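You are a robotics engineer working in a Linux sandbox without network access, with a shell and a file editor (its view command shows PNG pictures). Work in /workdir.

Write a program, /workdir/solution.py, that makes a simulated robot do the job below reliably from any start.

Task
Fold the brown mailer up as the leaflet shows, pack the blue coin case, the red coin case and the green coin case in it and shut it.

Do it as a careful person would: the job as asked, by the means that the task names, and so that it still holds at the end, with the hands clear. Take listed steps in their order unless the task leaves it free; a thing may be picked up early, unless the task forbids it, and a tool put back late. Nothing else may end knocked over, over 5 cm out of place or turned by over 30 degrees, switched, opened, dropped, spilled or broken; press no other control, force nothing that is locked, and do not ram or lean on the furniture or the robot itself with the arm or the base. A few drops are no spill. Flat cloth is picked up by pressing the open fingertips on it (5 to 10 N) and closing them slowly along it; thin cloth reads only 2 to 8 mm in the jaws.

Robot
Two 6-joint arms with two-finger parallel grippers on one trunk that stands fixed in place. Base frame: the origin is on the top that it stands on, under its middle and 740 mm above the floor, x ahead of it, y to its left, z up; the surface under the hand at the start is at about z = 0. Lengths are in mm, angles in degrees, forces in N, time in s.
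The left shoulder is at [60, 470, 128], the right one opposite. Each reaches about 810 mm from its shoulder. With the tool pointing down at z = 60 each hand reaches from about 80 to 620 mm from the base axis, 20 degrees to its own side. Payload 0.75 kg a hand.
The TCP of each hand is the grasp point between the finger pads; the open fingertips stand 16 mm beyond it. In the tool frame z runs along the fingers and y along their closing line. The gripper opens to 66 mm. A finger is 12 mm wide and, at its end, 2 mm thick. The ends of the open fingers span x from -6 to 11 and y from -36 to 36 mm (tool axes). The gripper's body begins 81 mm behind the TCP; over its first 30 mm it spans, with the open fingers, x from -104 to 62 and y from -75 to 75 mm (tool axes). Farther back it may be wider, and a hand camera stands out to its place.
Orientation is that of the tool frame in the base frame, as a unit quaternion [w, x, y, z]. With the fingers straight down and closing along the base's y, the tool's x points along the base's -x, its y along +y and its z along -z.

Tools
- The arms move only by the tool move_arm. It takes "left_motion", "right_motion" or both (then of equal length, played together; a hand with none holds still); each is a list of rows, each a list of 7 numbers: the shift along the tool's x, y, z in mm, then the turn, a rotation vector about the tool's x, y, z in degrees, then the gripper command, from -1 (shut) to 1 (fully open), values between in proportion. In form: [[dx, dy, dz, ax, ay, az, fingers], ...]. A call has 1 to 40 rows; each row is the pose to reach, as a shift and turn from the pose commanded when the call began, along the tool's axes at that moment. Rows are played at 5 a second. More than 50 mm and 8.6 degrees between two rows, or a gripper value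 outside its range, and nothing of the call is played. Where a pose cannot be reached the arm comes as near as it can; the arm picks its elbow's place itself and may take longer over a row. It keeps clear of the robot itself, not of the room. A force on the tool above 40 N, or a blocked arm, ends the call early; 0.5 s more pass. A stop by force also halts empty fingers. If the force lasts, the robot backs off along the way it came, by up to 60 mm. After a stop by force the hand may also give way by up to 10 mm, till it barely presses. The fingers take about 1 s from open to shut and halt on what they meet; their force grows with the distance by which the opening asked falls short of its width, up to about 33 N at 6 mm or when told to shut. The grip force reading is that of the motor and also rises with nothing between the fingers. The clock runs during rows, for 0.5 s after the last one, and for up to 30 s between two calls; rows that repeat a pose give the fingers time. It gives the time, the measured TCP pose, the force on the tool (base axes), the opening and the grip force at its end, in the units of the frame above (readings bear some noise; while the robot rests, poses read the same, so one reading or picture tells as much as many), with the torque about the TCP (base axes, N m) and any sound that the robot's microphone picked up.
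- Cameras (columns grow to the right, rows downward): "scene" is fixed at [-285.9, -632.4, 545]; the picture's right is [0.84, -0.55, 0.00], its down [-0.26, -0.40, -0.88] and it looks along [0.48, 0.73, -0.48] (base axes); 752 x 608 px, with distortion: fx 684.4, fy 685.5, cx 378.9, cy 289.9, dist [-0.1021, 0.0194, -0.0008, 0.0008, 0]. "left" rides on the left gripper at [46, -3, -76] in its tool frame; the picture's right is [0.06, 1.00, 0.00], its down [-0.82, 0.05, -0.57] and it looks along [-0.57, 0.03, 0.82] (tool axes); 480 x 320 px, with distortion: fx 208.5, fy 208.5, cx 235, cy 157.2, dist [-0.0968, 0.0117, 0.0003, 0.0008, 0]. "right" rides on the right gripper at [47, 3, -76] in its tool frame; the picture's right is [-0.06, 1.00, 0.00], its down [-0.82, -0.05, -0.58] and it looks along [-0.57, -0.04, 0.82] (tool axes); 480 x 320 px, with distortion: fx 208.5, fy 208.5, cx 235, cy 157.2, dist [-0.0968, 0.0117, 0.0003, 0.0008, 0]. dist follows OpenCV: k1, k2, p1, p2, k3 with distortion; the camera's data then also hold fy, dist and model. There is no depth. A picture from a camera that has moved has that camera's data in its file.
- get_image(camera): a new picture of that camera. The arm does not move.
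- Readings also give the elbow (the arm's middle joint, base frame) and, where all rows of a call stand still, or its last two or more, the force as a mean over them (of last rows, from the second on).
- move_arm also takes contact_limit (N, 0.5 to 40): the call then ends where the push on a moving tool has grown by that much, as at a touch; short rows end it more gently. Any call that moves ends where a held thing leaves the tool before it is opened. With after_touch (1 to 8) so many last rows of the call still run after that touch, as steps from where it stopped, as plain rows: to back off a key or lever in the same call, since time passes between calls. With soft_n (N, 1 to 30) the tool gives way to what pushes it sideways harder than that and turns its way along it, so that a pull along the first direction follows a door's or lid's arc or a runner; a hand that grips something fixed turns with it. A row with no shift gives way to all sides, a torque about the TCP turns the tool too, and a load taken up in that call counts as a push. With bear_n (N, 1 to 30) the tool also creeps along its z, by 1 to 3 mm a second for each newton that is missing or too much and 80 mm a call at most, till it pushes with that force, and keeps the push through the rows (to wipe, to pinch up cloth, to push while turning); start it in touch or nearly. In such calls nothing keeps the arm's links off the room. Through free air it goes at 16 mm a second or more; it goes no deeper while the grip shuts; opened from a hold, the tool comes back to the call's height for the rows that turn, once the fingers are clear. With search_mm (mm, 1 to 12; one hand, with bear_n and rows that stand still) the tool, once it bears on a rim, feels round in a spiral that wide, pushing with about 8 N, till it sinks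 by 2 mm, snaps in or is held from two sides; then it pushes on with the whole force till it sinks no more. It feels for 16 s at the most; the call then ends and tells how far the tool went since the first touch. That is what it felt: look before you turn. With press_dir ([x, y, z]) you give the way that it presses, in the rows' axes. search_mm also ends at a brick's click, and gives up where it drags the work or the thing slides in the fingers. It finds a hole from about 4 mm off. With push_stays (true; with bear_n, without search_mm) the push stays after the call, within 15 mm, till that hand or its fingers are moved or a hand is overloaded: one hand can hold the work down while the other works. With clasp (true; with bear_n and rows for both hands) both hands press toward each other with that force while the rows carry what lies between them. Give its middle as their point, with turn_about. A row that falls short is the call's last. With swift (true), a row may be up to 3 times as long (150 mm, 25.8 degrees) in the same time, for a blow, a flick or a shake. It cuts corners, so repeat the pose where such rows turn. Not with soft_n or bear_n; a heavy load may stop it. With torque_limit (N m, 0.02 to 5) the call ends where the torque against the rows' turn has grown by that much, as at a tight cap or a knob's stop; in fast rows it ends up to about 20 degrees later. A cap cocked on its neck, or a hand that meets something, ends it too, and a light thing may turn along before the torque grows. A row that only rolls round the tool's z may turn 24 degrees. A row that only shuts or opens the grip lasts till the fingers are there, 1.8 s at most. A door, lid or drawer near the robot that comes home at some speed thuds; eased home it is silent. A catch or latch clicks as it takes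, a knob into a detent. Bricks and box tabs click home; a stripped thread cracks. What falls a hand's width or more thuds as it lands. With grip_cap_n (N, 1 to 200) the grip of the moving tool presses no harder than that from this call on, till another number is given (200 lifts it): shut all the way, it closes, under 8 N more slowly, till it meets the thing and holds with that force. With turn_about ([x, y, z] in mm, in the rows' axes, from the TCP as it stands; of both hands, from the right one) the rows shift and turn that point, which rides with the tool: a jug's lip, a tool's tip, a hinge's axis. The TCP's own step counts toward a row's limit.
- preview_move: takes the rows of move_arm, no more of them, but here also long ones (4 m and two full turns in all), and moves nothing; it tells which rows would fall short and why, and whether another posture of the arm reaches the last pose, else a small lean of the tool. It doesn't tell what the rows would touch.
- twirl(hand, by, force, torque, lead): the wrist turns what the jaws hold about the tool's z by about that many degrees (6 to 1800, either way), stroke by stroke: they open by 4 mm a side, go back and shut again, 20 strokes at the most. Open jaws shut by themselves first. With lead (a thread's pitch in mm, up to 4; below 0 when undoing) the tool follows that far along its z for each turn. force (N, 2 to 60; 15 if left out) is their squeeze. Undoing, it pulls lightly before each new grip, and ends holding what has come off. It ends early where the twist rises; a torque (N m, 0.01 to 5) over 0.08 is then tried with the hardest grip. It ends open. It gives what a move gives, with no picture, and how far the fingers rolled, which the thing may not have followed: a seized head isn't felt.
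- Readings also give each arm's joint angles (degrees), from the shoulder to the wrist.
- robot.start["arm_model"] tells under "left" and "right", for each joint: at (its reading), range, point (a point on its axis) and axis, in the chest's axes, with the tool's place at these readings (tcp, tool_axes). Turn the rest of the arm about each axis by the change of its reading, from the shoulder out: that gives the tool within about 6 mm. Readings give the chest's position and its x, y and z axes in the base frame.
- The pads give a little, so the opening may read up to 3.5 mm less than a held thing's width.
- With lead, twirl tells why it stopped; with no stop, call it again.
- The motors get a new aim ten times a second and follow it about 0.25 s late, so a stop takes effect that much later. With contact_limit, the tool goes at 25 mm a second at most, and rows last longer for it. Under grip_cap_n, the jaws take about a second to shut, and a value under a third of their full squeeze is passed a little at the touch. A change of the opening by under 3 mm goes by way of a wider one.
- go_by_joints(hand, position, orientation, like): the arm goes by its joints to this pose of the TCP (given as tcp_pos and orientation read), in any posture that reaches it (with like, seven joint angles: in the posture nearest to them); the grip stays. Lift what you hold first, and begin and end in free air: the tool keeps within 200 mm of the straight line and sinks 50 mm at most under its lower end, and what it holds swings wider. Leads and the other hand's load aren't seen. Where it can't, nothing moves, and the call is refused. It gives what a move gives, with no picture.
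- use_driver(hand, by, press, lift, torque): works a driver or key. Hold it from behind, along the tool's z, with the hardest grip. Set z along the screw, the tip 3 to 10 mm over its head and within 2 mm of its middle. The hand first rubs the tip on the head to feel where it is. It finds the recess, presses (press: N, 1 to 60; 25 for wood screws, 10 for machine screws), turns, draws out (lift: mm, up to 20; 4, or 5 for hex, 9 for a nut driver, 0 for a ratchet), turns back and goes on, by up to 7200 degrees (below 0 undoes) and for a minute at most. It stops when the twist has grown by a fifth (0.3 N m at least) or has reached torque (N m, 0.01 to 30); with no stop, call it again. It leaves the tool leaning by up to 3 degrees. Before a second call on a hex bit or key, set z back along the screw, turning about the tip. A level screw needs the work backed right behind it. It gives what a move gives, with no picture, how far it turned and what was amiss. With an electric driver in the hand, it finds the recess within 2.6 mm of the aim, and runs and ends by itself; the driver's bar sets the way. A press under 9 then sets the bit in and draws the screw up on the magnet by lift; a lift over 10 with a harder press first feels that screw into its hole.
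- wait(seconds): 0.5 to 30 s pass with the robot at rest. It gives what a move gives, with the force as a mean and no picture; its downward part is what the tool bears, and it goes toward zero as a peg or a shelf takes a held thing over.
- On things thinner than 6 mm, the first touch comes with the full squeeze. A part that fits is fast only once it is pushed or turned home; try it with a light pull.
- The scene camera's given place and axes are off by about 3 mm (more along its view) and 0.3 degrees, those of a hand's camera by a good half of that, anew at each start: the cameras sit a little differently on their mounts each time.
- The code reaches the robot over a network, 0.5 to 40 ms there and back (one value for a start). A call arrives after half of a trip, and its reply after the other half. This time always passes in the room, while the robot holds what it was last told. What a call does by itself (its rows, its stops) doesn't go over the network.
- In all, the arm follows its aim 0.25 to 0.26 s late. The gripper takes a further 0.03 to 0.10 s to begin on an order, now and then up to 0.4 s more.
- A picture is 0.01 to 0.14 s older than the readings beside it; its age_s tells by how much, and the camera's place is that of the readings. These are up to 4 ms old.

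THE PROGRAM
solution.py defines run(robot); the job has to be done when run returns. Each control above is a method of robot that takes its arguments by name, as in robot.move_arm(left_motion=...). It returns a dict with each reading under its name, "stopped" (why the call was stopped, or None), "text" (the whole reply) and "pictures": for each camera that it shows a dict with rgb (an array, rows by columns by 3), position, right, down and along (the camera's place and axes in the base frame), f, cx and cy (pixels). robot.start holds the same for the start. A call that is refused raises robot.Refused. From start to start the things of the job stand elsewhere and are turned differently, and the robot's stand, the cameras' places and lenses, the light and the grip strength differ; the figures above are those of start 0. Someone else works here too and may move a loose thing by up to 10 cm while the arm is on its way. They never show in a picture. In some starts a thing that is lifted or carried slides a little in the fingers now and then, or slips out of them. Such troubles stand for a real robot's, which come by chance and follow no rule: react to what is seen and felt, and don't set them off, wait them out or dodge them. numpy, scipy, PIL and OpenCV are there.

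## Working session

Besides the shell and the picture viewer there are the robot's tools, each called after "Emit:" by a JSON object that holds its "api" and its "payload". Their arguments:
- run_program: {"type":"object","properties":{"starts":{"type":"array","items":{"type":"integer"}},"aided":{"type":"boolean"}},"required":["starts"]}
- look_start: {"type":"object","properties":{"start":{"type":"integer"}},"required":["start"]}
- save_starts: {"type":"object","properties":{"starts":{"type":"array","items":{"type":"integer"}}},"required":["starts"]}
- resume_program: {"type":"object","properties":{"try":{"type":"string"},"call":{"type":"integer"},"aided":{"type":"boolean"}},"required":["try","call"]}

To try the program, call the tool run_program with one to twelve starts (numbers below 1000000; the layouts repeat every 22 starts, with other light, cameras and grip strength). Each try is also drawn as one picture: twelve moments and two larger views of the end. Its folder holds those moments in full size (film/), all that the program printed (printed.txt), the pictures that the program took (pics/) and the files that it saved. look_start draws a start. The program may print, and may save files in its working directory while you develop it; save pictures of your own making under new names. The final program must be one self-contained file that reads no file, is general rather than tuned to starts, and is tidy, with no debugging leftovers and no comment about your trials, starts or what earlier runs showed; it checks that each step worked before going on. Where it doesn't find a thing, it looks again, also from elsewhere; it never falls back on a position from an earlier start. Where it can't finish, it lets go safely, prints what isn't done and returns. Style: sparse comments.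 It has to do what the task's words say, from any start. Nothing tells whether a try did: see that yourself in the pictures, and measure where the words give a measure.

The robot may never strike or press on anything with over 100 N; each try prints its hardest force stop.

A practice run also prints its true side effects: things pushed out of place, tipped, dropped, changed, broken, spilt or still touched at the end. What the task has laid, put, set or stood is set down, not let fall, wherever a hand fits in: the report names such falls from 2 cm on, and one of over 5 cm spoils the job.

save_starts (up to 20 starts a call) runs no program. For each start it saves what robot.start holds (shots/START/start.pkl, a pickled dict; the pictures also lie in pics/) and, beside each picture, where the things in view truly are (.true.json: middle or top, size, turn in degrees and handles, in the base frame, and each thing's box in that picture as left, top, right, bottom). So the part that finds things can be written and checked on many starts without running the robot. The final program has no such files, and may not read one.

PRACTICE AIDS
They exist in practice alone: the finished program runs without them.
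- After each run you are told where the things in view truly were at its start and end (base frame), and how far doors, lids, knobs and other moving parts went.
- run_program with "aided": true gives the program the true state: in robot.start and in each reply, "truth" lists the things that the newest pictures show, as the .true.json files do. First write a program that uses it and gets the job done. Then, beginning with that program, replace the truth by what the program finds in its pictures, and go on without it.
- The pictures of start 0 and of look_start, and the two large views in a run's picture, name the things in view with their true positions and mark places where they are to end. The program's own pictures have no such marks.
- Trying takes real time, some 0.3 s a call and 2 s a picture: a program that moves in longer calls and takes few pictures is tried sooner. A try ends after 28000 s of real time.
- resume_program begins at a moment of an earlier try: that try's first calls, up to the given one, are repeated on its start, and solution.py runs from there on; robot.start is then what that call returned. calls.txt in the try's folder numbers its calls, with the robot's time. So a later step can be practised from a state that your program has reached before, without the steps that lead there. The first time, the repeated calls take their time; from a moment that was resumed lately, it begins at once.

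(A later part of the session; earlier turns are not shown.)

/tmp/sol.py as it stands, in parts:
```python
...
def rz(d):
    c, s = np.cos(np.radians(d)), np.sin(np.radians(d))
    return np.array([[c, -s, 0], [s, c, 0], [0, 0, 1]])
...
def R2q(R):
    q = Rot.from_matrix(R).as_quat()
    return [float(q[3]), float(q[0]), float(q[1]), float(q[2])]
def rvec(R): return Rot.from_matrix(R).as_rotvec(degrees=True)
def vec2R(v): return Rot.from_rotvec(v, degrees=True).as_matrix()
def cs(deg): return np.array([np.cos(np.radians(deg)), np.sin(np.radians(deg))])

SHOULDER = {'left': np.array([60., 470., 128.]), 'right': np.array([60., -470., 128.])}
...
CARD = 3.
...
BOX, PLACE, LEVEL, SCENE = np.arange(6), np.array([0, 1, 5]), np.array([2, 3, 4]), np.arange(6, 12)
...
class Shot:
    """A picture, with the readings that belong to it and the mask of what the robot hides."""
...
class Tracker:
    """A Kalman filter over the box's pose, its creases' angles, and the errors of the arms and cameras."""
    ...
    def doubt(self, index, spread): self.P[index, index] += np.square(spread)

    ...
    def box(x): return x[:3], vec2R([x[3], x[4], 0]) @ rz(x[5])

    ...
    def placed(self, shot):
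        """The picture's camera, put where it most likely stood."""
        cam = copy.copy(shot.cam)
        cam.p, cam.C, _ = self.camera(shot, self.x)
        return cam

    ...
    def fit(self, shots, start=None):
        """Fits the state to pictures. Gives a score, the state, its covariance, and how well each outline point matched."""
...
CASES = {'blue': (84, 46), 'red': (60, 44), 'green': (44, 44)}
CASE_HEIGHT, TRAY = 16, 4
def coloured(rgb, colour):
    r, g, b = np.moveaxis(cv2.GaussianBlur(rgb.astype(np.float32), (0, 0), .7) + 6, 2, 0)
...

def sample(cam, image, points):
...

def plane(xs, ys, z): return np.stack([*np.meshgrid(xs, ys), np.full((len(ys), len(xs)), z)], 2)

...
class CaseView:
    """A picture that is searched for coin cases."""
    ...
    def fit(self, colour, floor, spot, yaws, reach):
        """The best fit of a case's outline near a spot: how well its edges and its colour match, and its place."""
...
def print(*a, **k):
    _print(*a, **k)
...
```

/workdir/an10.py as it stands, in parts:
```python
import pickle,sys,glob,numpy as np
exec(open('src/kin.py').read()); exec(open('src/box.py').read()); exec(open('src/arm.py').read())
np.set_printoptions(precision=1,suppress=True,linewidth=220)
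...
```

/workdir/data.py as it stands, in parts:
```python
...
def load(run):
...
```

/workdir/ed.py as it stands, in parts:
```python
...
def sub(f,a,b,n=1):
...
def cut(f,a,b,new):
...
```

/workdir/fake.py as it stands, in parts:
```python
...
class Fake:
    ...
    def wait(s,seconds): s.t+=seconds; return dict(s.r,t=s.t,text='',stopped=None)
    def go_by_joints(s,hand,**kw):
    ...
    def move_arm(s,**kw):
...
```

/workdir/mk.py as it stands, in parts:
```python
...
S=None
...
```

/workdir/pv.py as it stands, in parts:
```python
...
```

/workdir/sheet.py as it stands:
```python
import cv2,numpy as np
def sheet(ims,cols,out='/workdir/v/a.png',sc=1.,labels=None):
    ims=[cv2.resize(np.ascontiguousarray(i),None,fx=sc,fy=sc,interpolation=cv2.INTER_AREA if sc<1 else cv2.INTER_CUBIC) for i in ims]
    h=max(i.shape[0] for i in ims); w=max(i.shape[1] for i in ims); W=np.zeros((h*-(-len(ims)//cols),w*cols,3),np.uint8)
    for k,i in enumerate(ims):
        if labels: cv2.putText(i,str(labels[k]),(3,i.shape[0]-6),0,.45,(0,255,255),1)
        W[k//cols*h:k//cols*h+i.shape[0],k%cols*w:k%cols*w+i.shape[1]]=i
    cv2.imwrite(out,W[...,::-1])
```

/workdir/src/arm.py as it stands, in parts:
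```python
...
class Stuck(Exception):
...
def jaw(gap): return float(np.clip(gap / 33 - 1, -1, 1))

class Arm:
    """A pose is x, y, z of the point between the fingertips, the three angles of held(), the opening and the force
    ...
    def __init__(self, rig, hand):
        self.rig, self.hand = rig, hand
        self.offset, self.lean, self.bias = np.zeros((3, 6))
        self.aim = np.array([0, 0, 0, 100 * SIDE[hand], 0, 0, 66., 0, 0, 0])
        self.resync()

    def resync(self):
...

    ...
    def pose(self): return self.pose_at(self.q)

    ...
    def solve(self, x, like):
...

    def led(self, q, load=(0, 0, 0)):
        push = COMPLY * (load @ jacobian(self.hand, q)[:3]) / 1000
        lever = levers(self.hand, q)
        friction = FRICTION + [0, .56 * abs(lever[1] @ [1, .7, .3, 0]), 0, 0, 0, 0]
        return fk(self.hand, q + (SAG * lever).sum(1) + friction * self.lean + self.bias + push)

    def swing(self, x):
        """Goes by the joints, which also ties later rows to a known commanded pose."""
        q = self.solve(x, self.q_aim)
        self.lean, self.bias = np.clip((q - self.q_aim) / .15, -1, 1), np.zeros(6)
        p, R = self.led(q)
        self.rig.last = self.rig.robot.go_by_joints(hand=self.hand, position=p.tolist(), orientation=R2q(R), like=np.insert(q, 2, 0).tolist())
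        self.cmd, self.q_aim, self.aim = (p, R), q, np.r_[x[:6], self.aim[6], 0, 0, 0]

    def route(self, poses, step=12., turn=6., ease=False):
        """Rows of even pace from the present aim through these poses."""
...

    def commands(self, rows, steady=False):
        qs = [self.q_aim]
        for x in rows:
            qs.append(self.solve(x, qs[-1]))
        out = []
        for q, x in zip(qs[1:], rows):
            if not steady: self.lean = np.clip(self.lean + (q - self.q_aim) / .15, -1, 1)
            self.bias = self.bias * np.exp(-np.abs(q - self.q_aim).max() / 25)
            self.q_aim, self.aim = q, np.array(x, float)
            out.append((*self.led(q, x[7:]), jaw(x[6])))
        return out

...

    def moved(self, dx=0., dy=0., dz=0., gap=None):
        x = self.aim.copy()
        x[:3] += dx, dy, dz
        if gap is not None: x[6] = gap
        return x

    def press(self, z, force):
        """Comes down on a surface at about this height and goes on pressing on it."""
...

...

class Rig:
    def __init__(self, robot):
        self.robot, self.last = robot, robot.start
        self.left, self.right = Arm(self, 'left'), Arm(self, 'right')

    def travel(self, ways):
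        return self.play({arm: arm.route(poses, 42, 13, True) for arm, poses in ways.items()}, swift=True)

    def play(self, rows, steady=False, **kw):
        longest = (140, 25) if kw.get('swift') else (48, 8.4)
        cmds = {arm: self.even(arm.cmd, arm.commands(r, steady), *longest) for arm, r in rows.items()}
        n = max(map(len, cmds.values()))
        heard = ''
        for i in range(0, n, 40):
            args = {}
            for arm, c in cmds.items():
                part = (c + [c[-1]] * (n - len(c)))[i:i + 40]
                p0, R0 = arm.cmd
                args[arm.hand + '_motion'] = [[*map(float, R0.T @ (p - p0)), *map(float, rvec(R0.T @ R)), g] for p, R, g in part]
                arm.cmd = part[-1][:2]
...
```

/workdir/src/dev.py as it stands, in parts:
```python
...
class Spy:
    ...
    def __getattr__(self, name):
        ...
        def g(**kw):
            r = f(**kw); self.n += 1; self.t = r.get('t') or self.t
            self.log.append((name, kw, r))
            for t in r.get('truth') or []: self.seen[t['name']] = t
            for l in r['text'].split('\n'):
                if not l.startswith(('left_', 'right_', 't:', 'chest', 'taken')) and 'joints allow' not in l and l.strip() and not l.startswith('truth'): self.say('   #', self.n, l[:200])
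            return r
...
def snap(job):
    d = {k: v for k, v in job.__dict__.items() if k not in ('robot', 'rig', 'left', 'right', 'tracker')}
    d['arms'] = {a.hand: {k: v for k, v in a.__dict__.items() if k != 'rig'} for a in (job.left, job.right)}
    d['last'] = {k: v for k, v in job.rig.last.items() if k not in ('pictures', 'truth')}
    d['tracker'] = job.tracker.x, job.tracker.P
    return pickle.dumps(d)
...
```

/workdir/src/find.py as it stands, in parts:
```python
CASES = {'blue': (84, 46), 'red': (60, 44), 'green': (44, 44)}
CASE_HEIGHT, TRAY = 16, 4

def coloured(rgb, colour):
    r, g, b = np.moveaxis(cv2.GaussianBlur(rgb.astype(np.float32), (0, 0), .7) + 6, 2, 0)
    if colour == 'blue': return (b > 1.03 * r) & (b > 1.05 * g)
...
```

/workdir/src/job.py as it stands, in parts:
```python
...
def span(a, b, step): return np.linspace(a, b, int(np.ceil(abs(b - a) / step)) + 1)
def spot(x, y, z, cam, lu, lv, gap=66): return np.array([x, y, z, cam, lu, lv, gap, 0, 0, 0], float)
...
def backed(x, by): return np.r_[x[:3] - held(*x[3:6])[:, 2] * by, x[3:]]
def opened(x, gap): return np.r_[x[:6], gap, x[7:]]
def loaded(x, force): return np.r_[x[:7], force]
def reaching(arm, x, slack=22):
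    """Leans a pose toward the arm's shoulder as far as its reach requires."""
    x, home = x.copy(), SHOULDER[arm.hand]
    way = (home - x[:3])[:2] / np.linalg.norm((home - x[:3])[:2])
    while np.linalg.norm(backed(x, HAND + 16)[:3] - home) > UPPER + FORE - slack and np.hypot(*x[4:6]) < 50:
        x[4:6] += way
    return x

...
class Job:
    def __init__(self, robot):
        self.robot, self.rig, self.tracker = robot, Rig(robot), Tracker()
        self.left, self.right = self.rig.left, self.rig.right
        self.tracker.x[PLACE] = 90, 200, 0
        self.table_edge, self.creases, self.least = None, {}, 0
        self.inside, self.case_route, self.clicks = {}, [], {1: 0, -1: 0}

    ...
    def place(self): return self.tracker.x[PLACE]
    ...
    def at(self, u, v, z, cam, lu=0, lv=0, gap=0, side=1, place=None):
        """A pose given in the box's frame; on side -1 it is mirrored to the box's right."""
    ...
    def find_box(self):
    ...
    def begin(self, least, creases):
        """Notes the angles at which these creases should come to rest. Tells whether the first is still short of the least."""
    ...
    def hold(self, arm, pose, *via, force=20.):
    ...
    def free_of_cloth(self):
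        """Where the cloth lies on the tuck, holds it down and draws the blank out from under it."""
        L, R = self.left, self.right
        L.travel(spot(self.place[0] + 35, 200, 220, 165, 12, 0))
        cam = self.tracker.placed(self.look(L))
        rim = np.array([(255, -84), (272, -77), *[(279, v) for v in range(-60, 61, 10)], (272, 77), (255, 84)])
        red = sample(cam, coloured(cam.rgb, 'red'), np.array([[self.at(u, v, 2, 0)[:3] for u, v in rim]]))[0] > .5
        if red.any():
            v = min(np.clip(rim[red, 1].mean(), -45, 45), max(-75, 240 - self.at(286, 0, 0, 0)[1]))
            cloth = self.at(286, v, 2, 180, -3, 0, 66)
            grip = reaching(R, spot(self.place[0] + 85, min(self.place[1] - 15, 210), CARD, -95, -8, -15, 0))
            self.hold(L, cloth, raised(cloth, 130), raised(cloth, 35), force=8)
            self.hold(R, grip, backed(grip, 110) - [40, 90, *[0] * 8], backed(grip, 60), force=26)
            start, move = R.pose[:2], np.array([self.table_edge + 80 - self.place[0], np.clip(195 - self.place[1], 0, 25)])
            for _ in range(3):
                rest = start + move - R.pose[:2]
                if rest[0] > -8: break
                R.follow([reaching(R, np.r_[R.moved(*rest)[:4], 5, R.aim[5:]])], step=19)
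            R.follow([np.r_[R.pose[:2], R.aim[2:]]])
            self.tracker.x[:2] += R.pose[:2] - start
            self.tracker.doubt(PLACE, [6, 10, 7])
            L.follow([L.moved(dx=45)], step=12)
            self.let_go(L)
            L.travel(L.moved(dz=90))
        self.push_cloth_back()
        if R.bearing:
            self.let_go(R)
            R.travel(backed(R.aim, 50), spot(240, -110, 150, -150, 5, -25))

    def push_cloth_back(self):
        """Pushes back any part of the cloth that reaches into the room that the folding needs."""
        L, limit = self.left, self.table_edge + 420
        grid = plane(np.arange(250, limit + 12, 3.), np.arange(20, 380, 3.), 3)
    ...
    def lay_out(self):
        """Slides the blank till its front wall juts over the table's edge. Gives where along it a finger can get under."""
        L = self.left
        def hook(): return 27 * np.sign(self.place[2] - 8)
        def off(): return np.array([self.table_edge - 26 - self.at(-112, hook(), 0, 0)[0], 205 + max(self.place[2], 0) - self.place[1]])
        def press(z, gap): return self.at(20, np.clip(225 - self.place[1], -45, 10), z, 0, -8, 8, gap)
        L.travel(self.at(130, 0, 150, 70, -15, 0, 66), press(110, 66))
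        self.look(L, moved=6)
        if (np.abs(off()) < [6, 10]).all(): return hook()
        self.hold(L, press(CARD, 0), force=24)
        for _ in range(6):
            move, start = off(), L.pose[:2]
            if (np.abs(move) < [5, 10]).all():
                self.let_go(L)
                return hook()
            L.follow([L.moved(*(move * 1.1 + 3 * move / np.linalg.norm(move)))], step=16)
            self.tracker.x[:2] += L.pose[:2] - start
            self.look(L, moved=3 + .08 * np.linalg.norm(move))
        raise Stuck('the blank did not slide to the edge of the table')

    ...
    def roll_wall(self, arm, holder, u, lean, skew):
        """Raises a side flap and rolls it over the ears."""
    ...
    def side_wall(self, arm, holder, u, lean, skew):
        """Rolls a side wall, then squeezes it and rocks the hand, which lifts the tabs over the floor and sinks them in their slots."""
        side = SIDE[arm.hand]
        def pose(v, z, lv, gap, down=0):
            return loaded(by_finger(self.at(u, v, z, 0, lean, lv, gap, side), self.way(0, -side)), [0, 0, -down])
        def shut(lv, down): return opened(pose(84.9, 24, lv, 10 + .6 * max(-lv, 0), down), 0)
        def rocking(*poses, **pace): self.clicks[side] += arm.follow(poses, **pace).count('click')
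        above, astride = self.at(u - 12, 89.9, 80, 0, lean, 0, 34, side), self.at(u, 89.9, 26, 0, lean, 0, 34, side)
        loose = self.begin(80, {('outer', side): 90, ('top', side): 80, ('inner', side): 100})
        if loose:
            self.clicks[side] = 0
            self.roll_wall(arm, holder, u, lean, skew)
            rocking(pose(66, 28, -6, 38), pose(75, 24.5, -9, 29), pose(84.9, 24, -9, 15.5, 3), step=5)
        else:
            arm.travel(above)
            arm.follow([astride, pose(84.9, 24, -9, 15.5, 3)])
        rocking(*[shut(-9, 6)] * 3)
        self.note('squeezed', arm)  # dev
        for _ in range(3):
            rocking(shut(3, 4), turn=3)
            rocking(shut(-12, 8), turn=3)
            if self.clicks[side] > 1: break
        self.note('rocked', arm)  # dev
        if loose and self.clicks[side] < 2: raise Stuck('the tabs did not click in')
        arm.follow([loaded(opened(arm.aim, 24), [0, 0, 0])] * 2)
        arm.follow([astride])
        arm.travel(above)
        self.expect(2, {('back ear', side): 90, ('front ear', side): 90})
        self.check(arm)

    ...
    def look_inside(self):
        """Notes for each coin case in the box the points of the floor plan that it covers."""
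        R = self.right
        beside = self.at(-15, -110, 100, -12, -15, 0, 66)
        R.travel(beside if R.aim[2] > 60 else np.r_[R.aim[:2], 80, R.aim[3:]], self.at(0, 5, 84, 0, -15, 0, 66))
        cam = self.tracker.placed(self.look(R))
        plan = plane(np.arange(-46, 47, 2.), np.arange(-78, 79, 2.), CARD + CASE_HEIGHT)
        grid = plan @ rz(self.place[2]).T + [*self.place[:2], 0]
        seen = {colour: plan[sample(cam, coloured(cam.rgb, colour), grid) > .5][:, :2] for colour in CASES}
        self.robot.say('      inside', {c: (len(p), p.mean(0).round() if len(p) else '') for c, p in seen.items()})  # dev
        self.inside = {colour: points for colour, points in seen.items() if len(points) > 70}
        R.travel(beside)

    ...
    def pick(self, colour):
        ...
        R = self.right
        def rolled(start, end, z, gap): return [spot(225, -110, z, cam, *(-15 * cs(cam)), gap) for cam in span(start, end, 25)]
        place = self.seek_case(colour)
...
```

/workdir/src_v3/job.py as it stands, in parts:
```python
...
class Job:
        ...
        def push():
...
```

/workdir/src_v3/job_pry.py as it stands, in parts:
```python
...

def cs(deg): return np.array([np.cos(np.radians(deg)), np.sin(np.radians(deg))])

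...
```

```bash
cd /workdir && cat > t9.py <<'EOF'
from tv import *
import glob
ims=[];labs=[]
def inner(rgb,colour):
    r, g, b = np.moveaxis(cv2.GaussianBlur(rgb.astype(np.float32), (0, 0), .7) + 6, 2, 0)
    if colour == 'blue': return (b > g) & (r < 1.25 * b) & (b > 1.02*g)
    if colour == 'green': return (g > .97*r) & (g > 1.1 * b)
    return (r > 1.45 * g) & (g - b < .27 * (r - g))
for d in sorted(glob.glob('runs/05[3-9]*')):
    log=pickle.load(open(d+'/log.pkl','rb')); marks=pickle.load(open(d+'/marks.pkl','rb'))
    for n,tag,x,est in marks:
        if 'look_inside' in tag:
            name,kw,r=log[n]; last=[l[2] for l in log[:n] if l[0]!='get_image'][-1]
            s=Shot('right',r['pictures']['right'],last); T=Tracker(); T.x=x.copy(); cam=T.placed(s); place=x[PLACE]
            plan = plane(np.arange(-46, 47, 2.), np.arange(-78, 79, 2.), CARD + CASE_HEIGHT)
            grid = plan @ rz(place[2]).T + [*place[:2], 0]
            card=np.median(np.stack([sample(cam,cam.rgb[...,k],grid) for k in range(3)],-1)[np.abs(plan[...,1])>62],0)
            v=CaseView(s,cam); out=''
            for c,vv,fl in (('blue',27,3),('red',-27,3),('green',0,19)):
                e,tint,pl=v.fit(c,fl,place[:2]+rz(place[2])[:2,:2]@[0,vv],[place[2]],20)
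                out+=f' {c} {(sample(cam,coloured(cam.rgb,c),grid)>.5).sum()}/{(sample(cam,inner(cam.rgb,c),grid)>.5).sum()} e={e:.2f}'
            print(d[5:],n,card,out)
EOF
python3 t9.py
```

```text
053_start1 242 [76.5 56.  37.4]  blue 194/417 e=0.95 red 4/4 e=0.42 green 0/0 e=0.70
053_start1 258 [73.9 53.7 35.7]  blue 178/386 e=0.95 red 276/276 e=0.88 green 0/0 e=0.69
053_start1 273 [80.1 57.7 38.4]  blue 78/236 e=0.76 red 199/199 e=0.66 green 249/322 e=0.94
053_start24 279 [83.3 60.3 40.6]  blue 85/271 e=0.94 red 3/3 e=0.39 green 0/0 e=0.66
053_start24 294 [80.  56.9 38. ]  blue 74/270 e=0.92 red 255/255 e=0.84 green 0/0 e=0.72
053_start24 309 [83.7 59.3 40.1]  blue 40/162 e=0.83 red 145/145 e=0.75 green 157/241 e=0.90
053_start31 262 [77.1 56.6 37.2]  blue 100/359 e=0.94 red 1/1 e=0.40 green 0/0 e=0.69
053_start31 277 [73.1 53.1 35. ]  blue 95/366 e=0.94 red 240/240 e=0.85 green 0/0 e=0.72
053_start31 292 [74.1 53.4 36.3]  blue 50/215 e=0.85 red 146/146 e=0.78 green 142/199 e=0.92
053_start33 246 [66.8 48.2 31.3]  blue 86/285 e=0.93 red 2/2 e=0.40 green 0/0 e=0.71
053_start33 261 [66.6 46.8 30.6]  blue 68/289 e=0.91 red 254/254 e=0.83 green 0/0 e=0.71
053_start33 276 [67.3 47.8 31.1]  blue 30/170 e=0.72 red 208/208 e=0.64 green 118/193 e=0.91
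053_start38 283 [80.9 56.2 36. ]  blue 7/170 e=0.94 red 0/0 e=0.40 green 0/2 e=0.70
053_start7 293 [87.8 65.5 44.4]  blue 124/354 e=0.93 red 1/1 e=0.41 green 0/0 e=0.69
053_start7 308 [94.9 71.4 49.1]  blue 114/329 e=0.92 red 158/158 e=0.80 green 0/0 e=0.79
053_start7 323 [77.1 55.4 37.8]  blue 43/332 e=0.79 red 150/150 e=0.61 green 160/256 e=0.88
```

```bash
cd /workdir && awk '/== right_wall/,/== left_back_ear/' runs/053_start24/notes.txt | cut -c1-250; for s in 1 7 25 31 33 38; do echo S$s;  awk '/== right_wall/,/== left_back_ear/' runs/053_start$s/notes.txt | grep -E "half|squeez|rocked|click|check" | cut -c1-220; done
```

```text
== right_wall 139 199.1 376
[141] roll_wall<side_wall<right_wall [145 169 48] d[-2.7 -5 0.3] q=133/0.61 
[146] roll_wall<side_wall<right_wall [145 172 49] d[-3.7 -6.1 1.2] Rfe=95!87 Rinner=5 Router=10 Rtop=6 q=130/0.52 
[149] roll_wall<side_wall<right_wall [146 173 49] d[-4.5 -4.4 0.3] Rbe=89!86 Rfe=95!87 Router=86 tuck=1!4 q=191/0.66  35 19
[149] flap up [146 173 49] | l miss[1.2 0.3 0.7] F[5 6 9] g1.7 | r miss[-1 0.2 1.3] F[-11 -4 0] g30.3
[151] rolled [146 173 49] d[-4.5 -4.4 0.3] Rbe=91 Rinner=12 Router=91 Rtop=63 | l miss[0.9 0.1 0.7] F[5 6 8] g1.7 | r miss[-0.5 -2 1.4] F[8 2 0] g28.2
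[154] half down [146 173 49] d[-4.5 -4.4 0.3] Rbe=89 Rinner=38 Rtop=92 | l miss[0.7 -0.3 0.5] F[3 3 8] g1.7 | r miss[-0.4 0.4 1.8] F[-10 -5 1] g41.7
[157] squeezed [146 173 49] d[-4.5 -3.4 0.3] back=85 Rinner=112 Rtop=68 | l miss[0.6 -0.7 0.5] F[3 4 8] g1.7 | r miss[0.2 0.3 8.5] F[6 4 3] g9.8
[164] rocked [146 173 49] d[-4.5 -4.4 0.3] Rinner=103 Rtop=78 | l miss[0.6 -1.1 0.5] F[5 5 8] g1.8 | r miss[2.2 0.9 5.9] F[-11 -9 7] g11.4
TROUBLE Stuck('the tabs did not click in') right_wall:1266 side_wall:1257
[167] trouble [146 173 49] d[-4.5 -4.4 0.3] | l miss[0.6 -1.1 0.5] F[5 5 8] g1.8 | r miss[2.2 0.9 5.9] F[-11 -9 7] g11.4
[177] find_box [148 173 50] d[-1.7 -4.4 1 ] Rbe=90!86 q=174/0.72  38 12 36 30 -4 33 16 30 -10 -6 30 11 30 -10 23
[182] hold_front<hold_for_right_side<right_wall [146 173 50] d[-3.7 -4.1 1.1] lid=9!11 Rbe=90!86 q=119/0.72 
[188] hold_for_right_side<right_wall [146 173 50] d[-4.5 -3.5 1.2] lid=8!11 Rfe=90 q=97/0.65 
[192] squeezed [146 173 50] d[-4.5 -4.5 1.2] Rinner=105 Rtop=75 | l miss[1.6 0.5 0.4] F[-5 -2 2] g1.7 | r miss[-0.2 0.2 -3.6] F[-10 -7 2] g10.1
[199] rocked [146 173 50] d[-5.5 -4.5 1.2] tilt 1 | l miss[2.7 1.4 0.9] F[-2 2 5] g1.7 | r miss[-0.5 1.4 -1.3] F[-12 -9 3] g11.0
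[203] check<side_wall<right_wall [147 174 50] d[-5.2 -5.2 0.6] tilt 1 lid=8!11 Rinner=103 Rtop=76!81 q=83/0.71  18 12 3
== left_back_ear 203 282.1 552
S1
[154] half down [133 173 49] d[-8.2 1.6 0.4] Rbe=89 Rfe=92 Rinner=39 Router=88 Rtop=93 | l miss[-0.1 -0.3 0.3] F[3 4 9] g1.7 | r miss[0.7 0.1 2.3] F[-11 -7 1] g41.6
[157] squeezed [133 173 49] d[-8.2 2.6 0.4] Rfe=90 Rinner=112 Router=90 Rtop=68 | l miss[-0.2 -1.3 0.6] F[2 1 7] g1.7 | r miss[0 0.8 8.4] F[-1 -0 -2] g9.4
   # 161 heard: click, click
[162] rocked [133 173 49] d[-8.2 2.6 0.4] Rinner=101 Rtop=80 | l miss[-0.3 -1.3 0.5] F[4 5 12] g1.7 | r miss[1 1.3 6.7] F[-12 -9 9] g10.5
[166] check<side_wall<right_wall [133 171 49] d[-8 0.7 0.2] q=90/0.67  17 4 -3
S7
[208] half down [143 170 49] d[-2.7 -1.8 0.1] Rinner=42 Router=88 Rtop=92 | l miss[0.1 -0.9 -0.4] F[4 4 6] g1.6 | r miss[-0.6 -0 0.8] F[-12 -5 1] g41.9
[211] squeezed [143 170 49] d[-2.7 -0.8 0.1] Rfe=90 Rinner=112 Router=90 Rtop=68 | l miss[0.5 -1.7 -0.5] F[5 0 2] g1.6 | r miss[0.3 2.3 8.4] F[13 11 7] g9.5
   # 213 heard: click, click
[214] rocked [143 170 49] d[-3.7 -0.8 0.1] Rinner=101 Rtop=80 | l miss[0.6 -1.6 -0.6] F[5 2 3] g1.6 | r miss[0.3 3.1 6.8] F[-13 -8 8] g10.8
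[218] check<side_wall<right_wall [144 168 49] d[-2.4 -3.4 0.2] q=100/0.65  17 7 0
S25
[188] half down [142 172 50] d[2.3 2.7 0.7] Rinner=43 Router=88 Rtop=91 | l miss[-0.5 -1 0.8] F[3 4 9] g1.8 | r miss[-1.5 1.4 0.7] F[-12 -6 1] g42.3
[191] squeezed [142 172 50] d[1.3 3.7 0.7] Rinner=112 Router=90 Rtop=68 | l miss[-0.6 -1.9 1.3] F[4 2 8] g1.8 | r miss[-0.1 1.9 9.9] F[-8 -3 0] g9.4
   # 193 heard: click, click
[194] rocked [142 172 50] d[1.3 3.7 -0.3] Rinner=101 Rtop=80 | l miss[-0.6 -2.1 1.1] F[3 0 8] g1.8 | r miss[0.3 2.3 6.7] F[-13 -8 9] g10.5
[198] check<side_wall<right_wall [143 169 50] d[2.4 1.1 -0.5] q=98/0.67  18 4 2
S31
[174] half down [140 171 49] d[-1.8 1.2 -0.1] Rbe=89 Rfe=90 Rinner=39 Router=88 Rtop=92 | l miss[0.3 -0.2 -0.4] F[5 4 10] g1.7 | r miss[0.1 1.9 2.1] F[-11 -6 1] g42.2
[177] squeezed [140 171 49] d[-1.8 1.2 -0.1] Rinner=111 Router=90 Rtop=69 | l miss[0.3 -0.9 -0.4] F[4 2 8] g1.6 | r miss[-0.1 2 8.5] F[-5 -2 0] g9.4
   # 180 heard: click, click
[182] rocked [140 171 49] d[-1.8 1.2 -0.1] Rinner=101 Rtop=79 | l miss[0.3 -1.2 -0.4] F[4 1 9] g1.6 | r miss[0.4 2.2 4.9] F[-14 -10 7] g11.0
[186] check<side_wall<right_wall [140 171 49] d[-2.1 2.1 -0.3] q=82/0.63  14 11 -0
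S33
[161] half down [145 171 48] d[-0 -1.1 -1.6] Rbe=89 Rfe=92 Rinner=39 Router=89 Rtop=94 | l miss[0.5 0 -0.4] F[4 3 7] g2.1 | r miss[-0.3 0.8 0.4] F[-10 -5 1] g41.8
[164] squeezed [145 171 48] d[-0 -0.1 -0.6] Rinner=80 Router=90 Rtop=84 | l miss[0.5 -0.4 -0.4] F[3 3 6] g1.9 | r miss[-0.6 4.5 6.7] F[6 4 2] g19.1
   # 166 heard: click, click
[167] rocked [145 171 48] d[-0 -1.1 -1.6] Rfe=90 Rinner=101 Rtop=80 | l miss[0.5 -0.5 -0.4] F[3 2 7] g2.1 | r miss[0.9 0.6 5.4] F[-11 -9 8] g11.9
[171] check<side_wall<right_wall [145 170 49] d[0.5 -1.4 -1.3] q=109/0.67  21 10 1
S38
[197] half down [145 172 49] d[4.3 2.1 -0.3] Rinner=37 Rtop=91 | l miss[0.5 -0.1 -1 ] F[3 4 6] g1.6 | r miss[0.4 0.8 1.9] F[-10 -5 2] g42.2
[200] squeezed [145 172 49] d[4.3 2.1 -0.3] back=85 Rfe=90 Rinner=77 Rtop=86 | l miss[0.3 -0.3 -1 ] F[3 3 7] g1.6 | r miss[0.3 2.5 8.5] F[2 2 2] g18.4
   # 202 heard: click, click
[203] rocked [145 172 49] d[4.3 2.1 -1.3] Rinner=100 Rtop=80 | l miss[0.3 -0.4 -1 ] F[3 3 8] g2.0 | r miss[2.2 -1 7.6] F[-9 -7 11] g10.7
[207] check<side_wall<right_wall [145 171 49] d[3.7 1.4 -1.3] Rbe=90 q=89/0.65  17 9 3
```

```bash
cd /workdir && grep -n "heard" runs/053_start24/notes.txt; grep -h "heard" runs/05*/notes.txt | sed 's/.*heard/heard/' | sort | uniq -c; python3 - <<'EOF'
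import pickle
log=pickle.load(open('/workdir/runs/053_start24/log.pkl','rb'))
last=None
for i,(n,kw,r) in enumerate(log):
    if i<150: continue
    d={t['name']:t.get('now') for t in r.get('truth') or []}
    k=(d.get('brown mailer right wall top'),d.get('brown mailer right inner wall'),d.get('brown mailer right outer wall'),d.get('brown mailer front wall'),d.get('brown mailer back wall'))
    if k[0] is not None and (last is None or max(abs(a-b) for a,b in zip(k,last) if a is not None and b is not None)>1): print(i,n,k,r.get('right_finger_gap')); last=k
print([t for t in log[165][2]['truth'] if 'right' in t['name']])
EOF
python3 pv.py 053_start24:157-,164-,199-,203-+053_start1:162-,166- 1.3 2
```

```text
80:   # 251 heard: click, click
115:   # 340 heard: click, click
     22 heard: click, click
150 move_arm (63.4, 12.0, 90.6, 87.3, 83.2) 28.2
152 move_arm (80.2, 9.8, 81.1, 87.4, 83.2) 60.1
153 move_arm (92.5, 38.3, 89.1, 87.4, 84.5) 41.7
155 move_arm (86.6, 76.1, 90.4, 87.6, 85.2) 18.9
156 move_arm (68.2, 111.7, 90.4, 87.5, 85.2) 9.8
158 move_arm (60.7, 118.9, 90.4, 87.5, 85.2) 8.2
159 move_arm (78.1, 102.2, 90.4, 87.5, 85.2) 11.3
160 move_arm (61.4, 118.2, 90.4, 87.5, 85.2) 8.4
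161 move_arm (79.0, 101.4, 90.4, 87.5, 85.2) 10.9
162 move_arm (61.4, 118.2, 90.4, 87.5, 85.2) 8.3
163 move_arm (77.7, 102.7, 90.4, 87.4, 85.2) 11.4
191 move_arm (74.9, 105.3, 90.4, 88.2, 85.1) 10.1
193 move_arm (63.1, 116.7, 90.3, 88.2, 85.1) 8.3
194 move_arm (76.7, 103.6, 90.5, 88.3, 85.1) 10.5
195 move_arm (63.2, 116.6, 90.3, 88.3, 85.1) 8.3
196 move_arm (76.4, 103.9, 90.5, 88.3, 85.1) 11.1
197 move_arm (63.0, 116.7, 90.3, 88.3, 85.1) 8.3
198 move_arm (76.3, 104.0, 90.5, 88.3, 85.1) 11.0
200 move_arm (76.2, 102.9, 89.7, 88.3, 85.1) 23.8
210 move_arm (76.1, 104.2, 90.0, 88.2, 85.0) 8.2
226 move_arm (75.6, 104.7, 90.3, 86.3, None) 8.2
227 wait (75.6, 104.7, 90.3, 85.1, None) 8.2
245 move_arm (75.3, 105.0, 90.3, 86.8, None) 8.2
317 move_arm (73.6, 106.6, 90.0, 86.7, 84.8) 8.3
324 move_arm (74.4, 105.9, 89.8, 86.7, 89.1) 8.3
340 move_arm (80.4, 98.8, 89.6, None, None) 60.2
[{'name': 'brown mailer right wall top', 'centre': [218.0, 118.0, 60.0], 'moves': 'turns', 'axis': [-0.65, -0.76, 0.0], 'pivot': [220.0, 116.0, 60.0], 'now': 77.7, 'shut_open': [90.0, 0.0]}, {'name': 'brown mailer right inner wall', 'centre': [216.0, 120.0, 32.0], 'handles': [[216.0, 120.0, 12.0]], 'moves': 'turns', 'axis': [-0.65, -0.76, 0.0], 'pivot': [215.0, 120.0, 61.0], 'now': 102.6, 'shut_open': [90.0, 0.0]}, {'name': 'brown mailer right outer wall', 'centre': [220.0, 116.0, 31.0], 'moves': 'turns', 'axis': [-0.65, -0.76, 0.0], 'pivot': [221.0, 116.0, 2.0], 'now': 90.4, 'shut_open': [90.0, 0.0]}, {'name': 'brown mailer right lid wing', 'centre': [265.0, 152.0, 114.0], 'handles': [[280.0, 139.0, 125.0]], 'moves': 'turns', 'axis': [0.04, 0.05, -1.0], 'pivot': [249.0, 166.0, 112.0], 'now': -0.0, 'shut_open': [90.0, 0.0]}]
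```

```bash
cd /workdir && cp -r src src_v4 && cat ed.py && python3 - <<'EOF'
from ed import *
J='src/job.py'; A='src/arm.py'
# clicks counted in one place
sub(A,"""        self.rig.last = self.rig.robot.go_by_joints(hand=self.hand, position=p.tolist(), orientation=R2q(R), like=np.insert(q, 2, 0).tolist())
""","""        self.rig.read(self.rig.robot.go_by_joints(hand=self.hand, position=p.tolist(), orientation=R2q(R), like=np.insert(q, 2, 0).tolist()))
""")
cut(A,"    def commands(self, rows, steady=False):","    def moved(",'''    def commands(self, rows):
        qs = [self.q_aim]
        for x in rows:
            qs.append(self.solve(x, qs[-1]))
        out = []
        for q, x in zip(qs[1:], rows):
            self.lean = np.clip(self.lean + (q - self.q_aim) / .15, -1, 1)
            self.q_aim, self.aim = q, np.array(x, float)
            out.append((*self.led(q, x[7:]), jaw(x[6])))
        return out

    def even(self, commands, step, turn):
        """Splits commands that lie too far apart for one row."""
        a, out = self.cmd, []
        for b in commands:
            d, w = b[0] - a[0], rvec(a[1].T @ b[1])
            n = max(1, int(np.ceil(max(np.linalg.norm(d) / step, np.linalg.norm(w) / turn))))
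            out += [(a[0] + d * k / n, a[1] @ vec2R(w * k / n), b[2]) for k in range(1, n + 1)]
            a = b
        return out

    def play(self, rows, swift=False):
        commands = self.even(self.commands(rows), *((140, 25) if swift else (48, 8.4)))
        for i in range(0, len(commands), 40):
            p0, R0 = self.cmd
            motion = [[*map(float, R0.T @ (p - p0)), *map(float, rvec(R0.T @ R)), g] for p, R, g in commands[i:i + 40]]
            reply = self.rig.read(self.rig.robot.move_arm(**{self.hand + '_motion': motion}, swift=swift))
            self.cmd = commands[i:i + 40][-1][:2]
            if reply['stopped'] or 'out of reach' in reply['text']:
                self.resync()
                raise Stuck(str(reply['stopped'] or 'out of reach'))

    def follow(self, poses, step=12., turn=6.): self.play(self.route(poses, step, turn))

    def travel(self, *poses): self.play(self.route(poses, 42, 13, True), swift=True)

''')
s=open(A).read(); s=s[:s.index("class Rig:")]+'''class Rig:
    """Both arms, the latest readings, and the number of clicks heard so far."""
    def __init__(self, robot):
        self.robot, self.last, self.clicks = robot, robot.start, 0
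        self.left, self.right = Arm(self, 'left'), Arm(self, 'right')

    def read(self, reply):
        self.last = reply
        self.clicks += sum(line.count('click') for line in reply['text'].split('\\n') if line.startswith('heard'))
        return reply
'''
open(A,'w').write(s)
sub(A,"self.offset, self.lean, self.bias = np.zeros((3, 6))","self.offset, self.lean = np.zeros((2, 6))")
sub(A," + friction * self.lean + self.bias + push"," + friction * self.lean + push")
sub(A,"self.lean, self.bias = np.clip((q - self.q_aim) / .15, -1, 1), np.zeros(6)","self.lean = np.clip((q - self.q_aim) / .15, -1, 1)")
EOF
grep -n "bias\|rig\.\(play\|travel\|last\)\|steady" src/job.py src/dev.py src/arm.py fake.py; sed -n '/def commands/,/def moved/p' src/arm.py | head -5; grep -n "def move_arm" -A25 fake.py
```

```text
"""Tiny patch helper: from ed import *; sub(file, old, new)"""
def sub(f,a,b,n=1):
    p=f'/workdir/src/{f}.py'; s=open(p).read(); assert s.count(a)>=1 and (n==0 or s.count(a)==n),(s.count(a),a); open(p,'w').write(s.replace(a,b))
def cut(f,a,b,new):
    p=f'/workdir/src/{f}.py'; s=open(p).read(); i=s.index(a); j=s.index(b,i+1); open(p,'w').write(s[:i]+new+s[j:])
src/job.py:70:    def shoot(self, name): return Shot(name, self.robot.get_image(camera=name)['pictures'][name], self.rig.last)
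src/job.py:133:    def rest(self, seconds): self.rig.last = self.robot.wait(seconds=seconds)
src/dev.py:77:    d['last'] = {k: v for k, v in job.rig.last.items() if k not in ('pictures', 'truth')}
src/dev.py:85:        job.rig.last = d.pop('last'); job.tracker.x, job.tracker.P = d.pop('tracker'); job.__dict__.update(d)
src/arm.py:23:        self.offset, self.lean, self.bias = np.zeros((3, 6))
src/arm.py:33:        r = self.rig.last
src/arm.py:37:    def q(self): return read_joints(self.rig.last, self.hand)
src/arm.py:55:    def gap(self): return self.rig.last[self.hand + '_finger_gap']
src/arm.py:58:    def force(self): return np.array(self.rig.last[self.hand + '_ft_force'])
src/arm.py:77:        return fk(self.hand, q + (SAG * lever).sum(1) + friction * self.lean + self.bias + push)
src/arm.py:82:        self.lean, self.bias = np.clip((q - self.q_aim) / .15, -1, 1), np.zeros(6)
src/arm.py:84:        self.rig.last = self.rig.robot.go_by_joints(hand=self.hand, position=p.tolist(), orientation=R2q(R), like=np.insert(q, 2, 0).tolist())
src/arm.py:98:    def commands(self, rows, steady=False):
src/arm.py:104:            if not steady: self.lean = np.clip(self.lean + (q - self.q_aim) / .15, -1, 1)
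src/arm.py:105:            self.bias = self.bias * np.exp(-np.abs(q - self.q_aim).max() / 25)
src/arm.py:111:        return self.rig.play({self: self.route(poses, step, turn)}, **kw)
src/arm.py:113:    def travel(self, *poses): return self.rig.travel({self: poses})
src/arm.py:147:    def play(self, rows, steady=False, **kw):
src/arm.py:149:        cmds = {arm: self.even(arm.cmd, arm.commands(r, steady), *longest) for arm, r in rows.items()}
fake.py:28:        if 'snap' in opt and not s.t: s.r=dict(job.rig.last)
    def commands(self, rows, steady=False):
        qs = [self.q_aim]
        for x in rows:
            qs.append(self.solve(x, qs[-1]))
        out = []
26:    def move_arm(s,**kw):
27-        job=s.job
28-        if 'snap' in opt and not s.t: s.r=dict(job.rig.last)
29-        for a in (job.left,job.right):
30-            if a.hand+'_motion' not in kw: continue
31-            s.t+=(len(kw[a.hand+'_motion'])*.2+.5)/sum(k.endswith('motion') for k in kw)
32-            p,R=G['fk'](a.hand,a.q_aim); z=a.aim[2]
33-            s.r[a.hand+'_tcp_pos']=p.tolist(); s.r[a.hand+'_orientation']=G['R2q'](R); s.r[a.hand+'_joint angles']=np.insert(a.q_aim,2,0).tolist()
34-            s.r[a.hand+'_ft_force']=[0,0,3-a.aim[9] if a.aim[9] else 3+(9 if any(f.function=='press' and z<f.frame.f_locals['z'] for f in inspect.stack()) else 0)]; s.r[a.hand+'_finger_gap']=max(a.aim[6],44 if any(f.function in ('pack','put_case_back') for f in inspect.stack()) else 8 if any(f.function=='take_side' for f in inspect.stack()) else 2)
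35-        return dict(s.r,t=s.t,text='heard: click'*any(f.function=='rocking' for f in inspect.stack()),stopped=None)
36-fk=Fake(int(opt.get('start',7))); lim=float(opt.get('lim',12))
37-J=G['Job']
38-def f_look(self,*arms,moved=0,guesses=([],)):
39-    for part in guesses[0]: self.tracker.expect(*part)
40-J.look=f_look; J.log=J.log_case=J.shoot=lambda *a:None
41-def f_note(self,tag,*a):
42-    if tag in G['FAULTS']: G['FAULTS'].remove(tag); print('FAULT',tag); raise G['Stuck'](tag)
43-J.note=f_note; J.trouble=lambda s,e:print('TROUBLE',e)
44-def f_locate(self,shots,r,t,guesses):
45-    if not hasattr(fk,'found'): fk.found=1; self.x[G['PLACE']]=fk.place0
46-    else:
47-        self.x[G['PLACE']]=fk.keep
48-        for part in guesses[0 if fk.job.least==79 else int(opt.get('g',2))%len(guesses)]: self.expect(*part)
49-    return True
50-fb=J.find_box
51-def f_fb(self): fk.keep=self.place; return fb(self)Traceback (most recent call last):
  File "<stdin>", line 4, in <module>
  File "/workdir/ed.py", line 3, in sub
    p=f'/workdir/src/{f}.py'; s=open(p).read(); assert s.count(a)>=1 and (n==0 or s.count(a)==n),(s.count(a),a); open(p,'w').write(s.replace(a,b))
                                ~~~~^^^
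FileNotFoundError: [Errno 2] No such file or directory: '/workdir/src/src/arm.py.py'
```

```bash
cd /workdir && python3 - <<'EOF'
from ed import *
J='job'; A='arm'
sub(A,"""        self.rig.last = self.rig.robot.go_by_joints(hand=self.hand, position=p.tolist(), orientation=R2q(R), like=np.insert(q, 2, 0).tolist())
""","""        self.rig.read(self.rig.robot.go_by_joints(hand=self.hand, position=p.tolist(), orientation=R2q(R), like=np.insert(q, 2, 0).tolist()))
""")
cut(A,"    def commands(self, rows, steady=False):","    def moved(",'''    def commands(self, rows):
        qs = [self.q_aim]
        for x in rows:
            qs.append(self.solve(x, qs[-1]))
        out = []
        for q, x in zip(qs[1:], rows):
            self.lean = np.clip(self.lean + (q - self.q_aim) / .15, -1, 1)
            self.q_aim, self.aim = q, np.array(x, float)
            out.append((*self.led(q, x[7:]), jaw(x[6])))
        return out

    def even(self, commands, step, turn):
        """Splits commands that lie too far apart for one row."""
        a, out = self.cmd, []
        for b in commands:
            d, w = b[0] - a[0], rvec(a[1].T @ b[1])
            n = max(1, int(np.ceil(max(np.linalg.norm(d) / step, np.linalg.norm(w) / turn))))
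            out += [(a[0] + d * k / n, a[1] @ vec2R(w * k / n), b[2]) for k in range(1, n + 1)]
            a = b
        return out

    def play(self, rows, swift=False):
        commands = self.even(self.commands(rows), *((140, 25) if swift else (48, 8.4)))
        for i in range(0, len(commands), 40):
            (p0, R0), part = self.cmd, commands[i:i + 40]
            motion = [[*map(float, R0.T @ (p - p0)), *map(float, rvec(R0.T @ R)), g] for p, R, g in part]
            reply = self.rig.read(self.rig.robot.move_arm(**{self.hand + '_motion': motion}, swift=swift))
            self.cmd = part[-1][:2]
            if reply['stopped'] or 'out of reach' in reply['text']:
                self.resync()
                raise Stuck(str(reply['stopped'] or 'out of reach'))

    def follow(self, poses, step=12., turn=6.): self.play(self.route(poses, step, turn))

    def travel(self, *poses): self.play(self.route(poses, 42, 13, True), swift=True)

''')
s=open('src/arm.py').read(); s=s[:s.index("class Rig:")]+'''class Rig:
    """Both arms, the latest readings, and the number of clicks heard so far."""
    def __init__(self, robot):
        self.robot, self.last, self.clicks = robot, robot.start, 0
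        self.left, self.right = Arm(self, 'left'), Arm(self, 'right')

    def read(self, reply):
        self.last = reply
        self.clicks += sum(line.count('click') for line in reply['text'].split('\\n') if line.startswith('heard'))
        return reply
'''
open('src/arm.py','w').write(s)
sub(A,"self.offset, self.lean, self.bias = np.zeros((3, 6))","self.offset, self.lean = np.zeros((2, 6))")
sub(A," + friction * self.lean + self.bias + push"," + friction * self.lean + push")
sub(A,"self.lean, self.bias = np.clip((q - self.q_aim) / .15, -1, 1), np.zeros(6)","self.lean = np.clip((q - self.q_aim) / .15, -1, 1)")
sub(J,"self.rig.last = self.robot.wait(seconds=seconds)","self.rig.read(self.robot.wait(seconds=seconds))")
# side wall: escalate, count clicks globally
sub(J,"self.inside, self.case_route, self.clicks = {}, [], {1: 0, -1: 0}","self.inside, self.case_route, self.clicks_due = {}, [], 0")
cut(J,"        def rocking(*poses","        arm.follow([loaded(opened(arm.aim, 24)",'''        above, astride = self.at(u - 12, 89.9, 80, 0, lean, 0, 34, side), self.at(u, 89.9, 26, 0, lean, 0, 34, side)
        if self.begin(80, {('outer', side): 90, ('top', side): 80, ('inner', side): 100}):
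            self.clicks_due = self.rig.clicks + 2
            self.roll_wall(arm, holder, u, lean, skew)
            arm.follow([pose(66, 28, -6, 38), pose(75, 24.5, -9, 29), pose(84.9, 24, -9, 15.5, 3)], step=5)
        else:
            arm.travel(above)
            arm.follow([astride, pose(84.9, 24, -9, 15.5, 3)])
        arm.follow([shut(-9, 6)] * 3)
        self.note('squeezed', arm)  # dev
        for more in 0, 2, 4, 6, 8:
            if self.rig.clicks >= self.clicks_due: break
            arm.follow([shut(3, 4)], turn=3)
            arm.follow([shut(-12 - more, 8 + more)], turn=3)
        self.note('rocked', arm)  # dev
        if self.rig.clicks < self.clicks_due: raise Stuck('the tabs did not click in')
''')
# after the drag, find the blank again
sub(J,"""            self.tracker.x[:2] += R.pose[:2] - start
            self.tracker.doubt(PLACE, [6, 10, 7])
""","""            self.tracker.x[:2] += .7 * (R.pose[:2] - start)
""")
sub(J,"""            R.travel(backed(R.aim, 50), spot(240, -110, 150, -150, 5, -25))

    def push_cloth_back""","""            R.travel(backed(R.aim, 50), spot(240, -110, 150, -150, 5, -25))
            self.find_box()
            if self.place[0] > self.table_edge + 155: raise Stuck('the blank is still under the cloth')

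    def push_cloth_back""")
# slide force by direction
sub(J,"""        self.hold(L, press(CARD, 0), force=24)
""","""        self.hold(L, press(CARD, 0), force=14)
""")
sub(J,"""            L.follow([L.moved(*(move * 1.1 + 3 * move / np.linalg.norm(move)))], step=16)
""","""            way = unit(move)
            force = [0, 0, 7 * way @ unit(start - SHOULDER['left'][:2]) - 20]  # Sliding away from the shoulder adds to the push.
            L.follow([loaded(L.aim, force), loaded(L.moved(*move * 1.15 + 3 * way), force)], step=16)
""")
sub(J,"""        way = (home - x[:3])[:2] / np.linalg.norm((home - x[:3])[:2])
""".replace("        way","    way"),"""    way = unit((home - x[:3])[:2])
""")
sub('kin',"def cs(deg)","def unit(v): return v / np.linalg.norm(v)\ndef cs(deg)")
# roll waypoints
sub(J,"for cam in span(start, end, 25)]","for cam in span(*np.clip([start, end], -275, 45), 25)]")
# in-box colours
sub(J,"""        seen = {colour: plan[sample(cam, coloured(cam.rgb, colour), grid) > .5][:, :2] for colour in CASES}
""","""        card = np.median(sample(cam, cam.rgb, grid)[np.abs(plan[..., 1]) > 62], 0)
        seen = {colour: plan[sample(cam, coloured(cam.rgb / card * card[0] * tint, colour), grid) > .5][:, :2] for colour, tint in CARD_TINT.items()}
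""")
sub('find',"CASE_HEIGHT, TRAY = 16, 4\n","""CASE_HEIGHT, TRAY = 16, 4
# The card's glow warms all in the box. Each colour is sought there with the card balanced to this tint.
CARD_TINT = {'blue': (.78, .7, .485), 'red': (1, .725, .485), 'green': (.97, .725, .47)}
""")
sub('dev',"'chest', 'taken'))","'chest', 'taken', 'stops so far'))")
sub('dev',"    d['tracker'] =","    d['heard'] = job.rig.clicks\n    d['tracker'] =")
sub('dev',"job.rig.last = d.pop('last');","job.rig.last = d.pop('last'); job.rig.clicks = d.pop('heard', 0); d.pop('clicks', 0);")
EOF
sed -i "s/text='heard: click'\*any(f.function=='rocking' for f in inspect.stack())/text='heard: click'*any(f.function=='side_wall' and f.frame.f_locals.get('more',0)>=int(opt.get('more',2)) for f in inspect.stack())/" fake.py
python3 - <<'EOF'
s=open('/workdir/t9.py').read()
s=s.replace("inner(cam.rgb,c)","coloured(cam.rgb/card*card[0]*CARD_TINT[c],c)")
open('/workdir/t9.py','w').write(s)
EOF
python3 t9.py | cut -c1-150; ./mk.py && python3 fake.py start=3 lim=5 more=8 | tail -30
```

```text
053_start1 242 [76.5 56.  37.4]  blue 194/432 e=0.95 red 4/7 e=0.42 green 0/0 e=0.70
053_start1 258 [73.9 53.7 35.7]  blue 178/409 e=0.95 red 276/277 e=0.88 green 0/0 e=0.69
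053_start1 273 [80.1 57.7 38.4]  blue 78/262 e=0.76 red 199/197 e=0.66 green 249/330 e=0.94
053_start24 279 [83.3 60.3 40.6]  blue 85/261 e=0.94 red 3/2 e=0.39 green 0/0 e=0.66
053_start24 294 [80.  56.9 38. ]  blue 74/297 e=0.92 red 255/238 e=0.84 green 0/1 e=0.72
053_start24 309 [83.7 59.3 40.1]  blue 40/145 e=0.83 red 145/115 e=0.75 green 157/334 e=0.90
053_start31 262 [77.1 56.6 37.2]  blue 100/438 e=0.94 red 1/7 e=0.40 green 0/0 e=0.69
053_start31 277 [73.1 53.1 35. ]  blue 95/469 e=0.94 red 240/247 e=0.85 green 0/0 e=0.72
053_start31 292 [74.1 53.4 36.3]  blue 50/182 e=0.85 red 146/137 e=0.78 green 142/243 e=0.92
053_start33 246 [66.8 48.2 31.3]  blue 86/415 e=0.93 red 2/10 e=0.40 green 0/0 e=0.71
053_start33 261 [66.6 46.8 30.6]  blue 68/458 e=0.91 red 254/248 e=0.83 green 0/0 e=0.71
053_start33 276 [67.3 47.8 31.1]  blue 30/295 e=0.72 red 208/211 e=0.64 green 118/181 e=0.91
053_start38 283 [80.9 56.2 36. ]  blue 7/351 e=0.94 red 0/0 e=0.40 green 0/0 e=0.70
053_start7 293 [87.8 65.5 44.4]  blue 124/316 e=0.93 red 1/4 e=0.41 green 0/0 e=0.69
053_start7 308 [94.9 71.4 49.1]  blue 114/233 e=0.92 red 158/164 e=0.80 green 0/0 e=0.79
053_start7 323 [77.1 55.4 37.8]  blue 43/190 e=0.79 red 150/136 e=0.61 green 160/306 e=0.88
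04:58:21Traceback (most recent call last):
  File "/workdir/fake.py", line 76, in <module>
    play=G['Rig'].play
         ^^^^^^^^^^^^^
AttributeError: type object 'Rig' has no attribute 'play'
```

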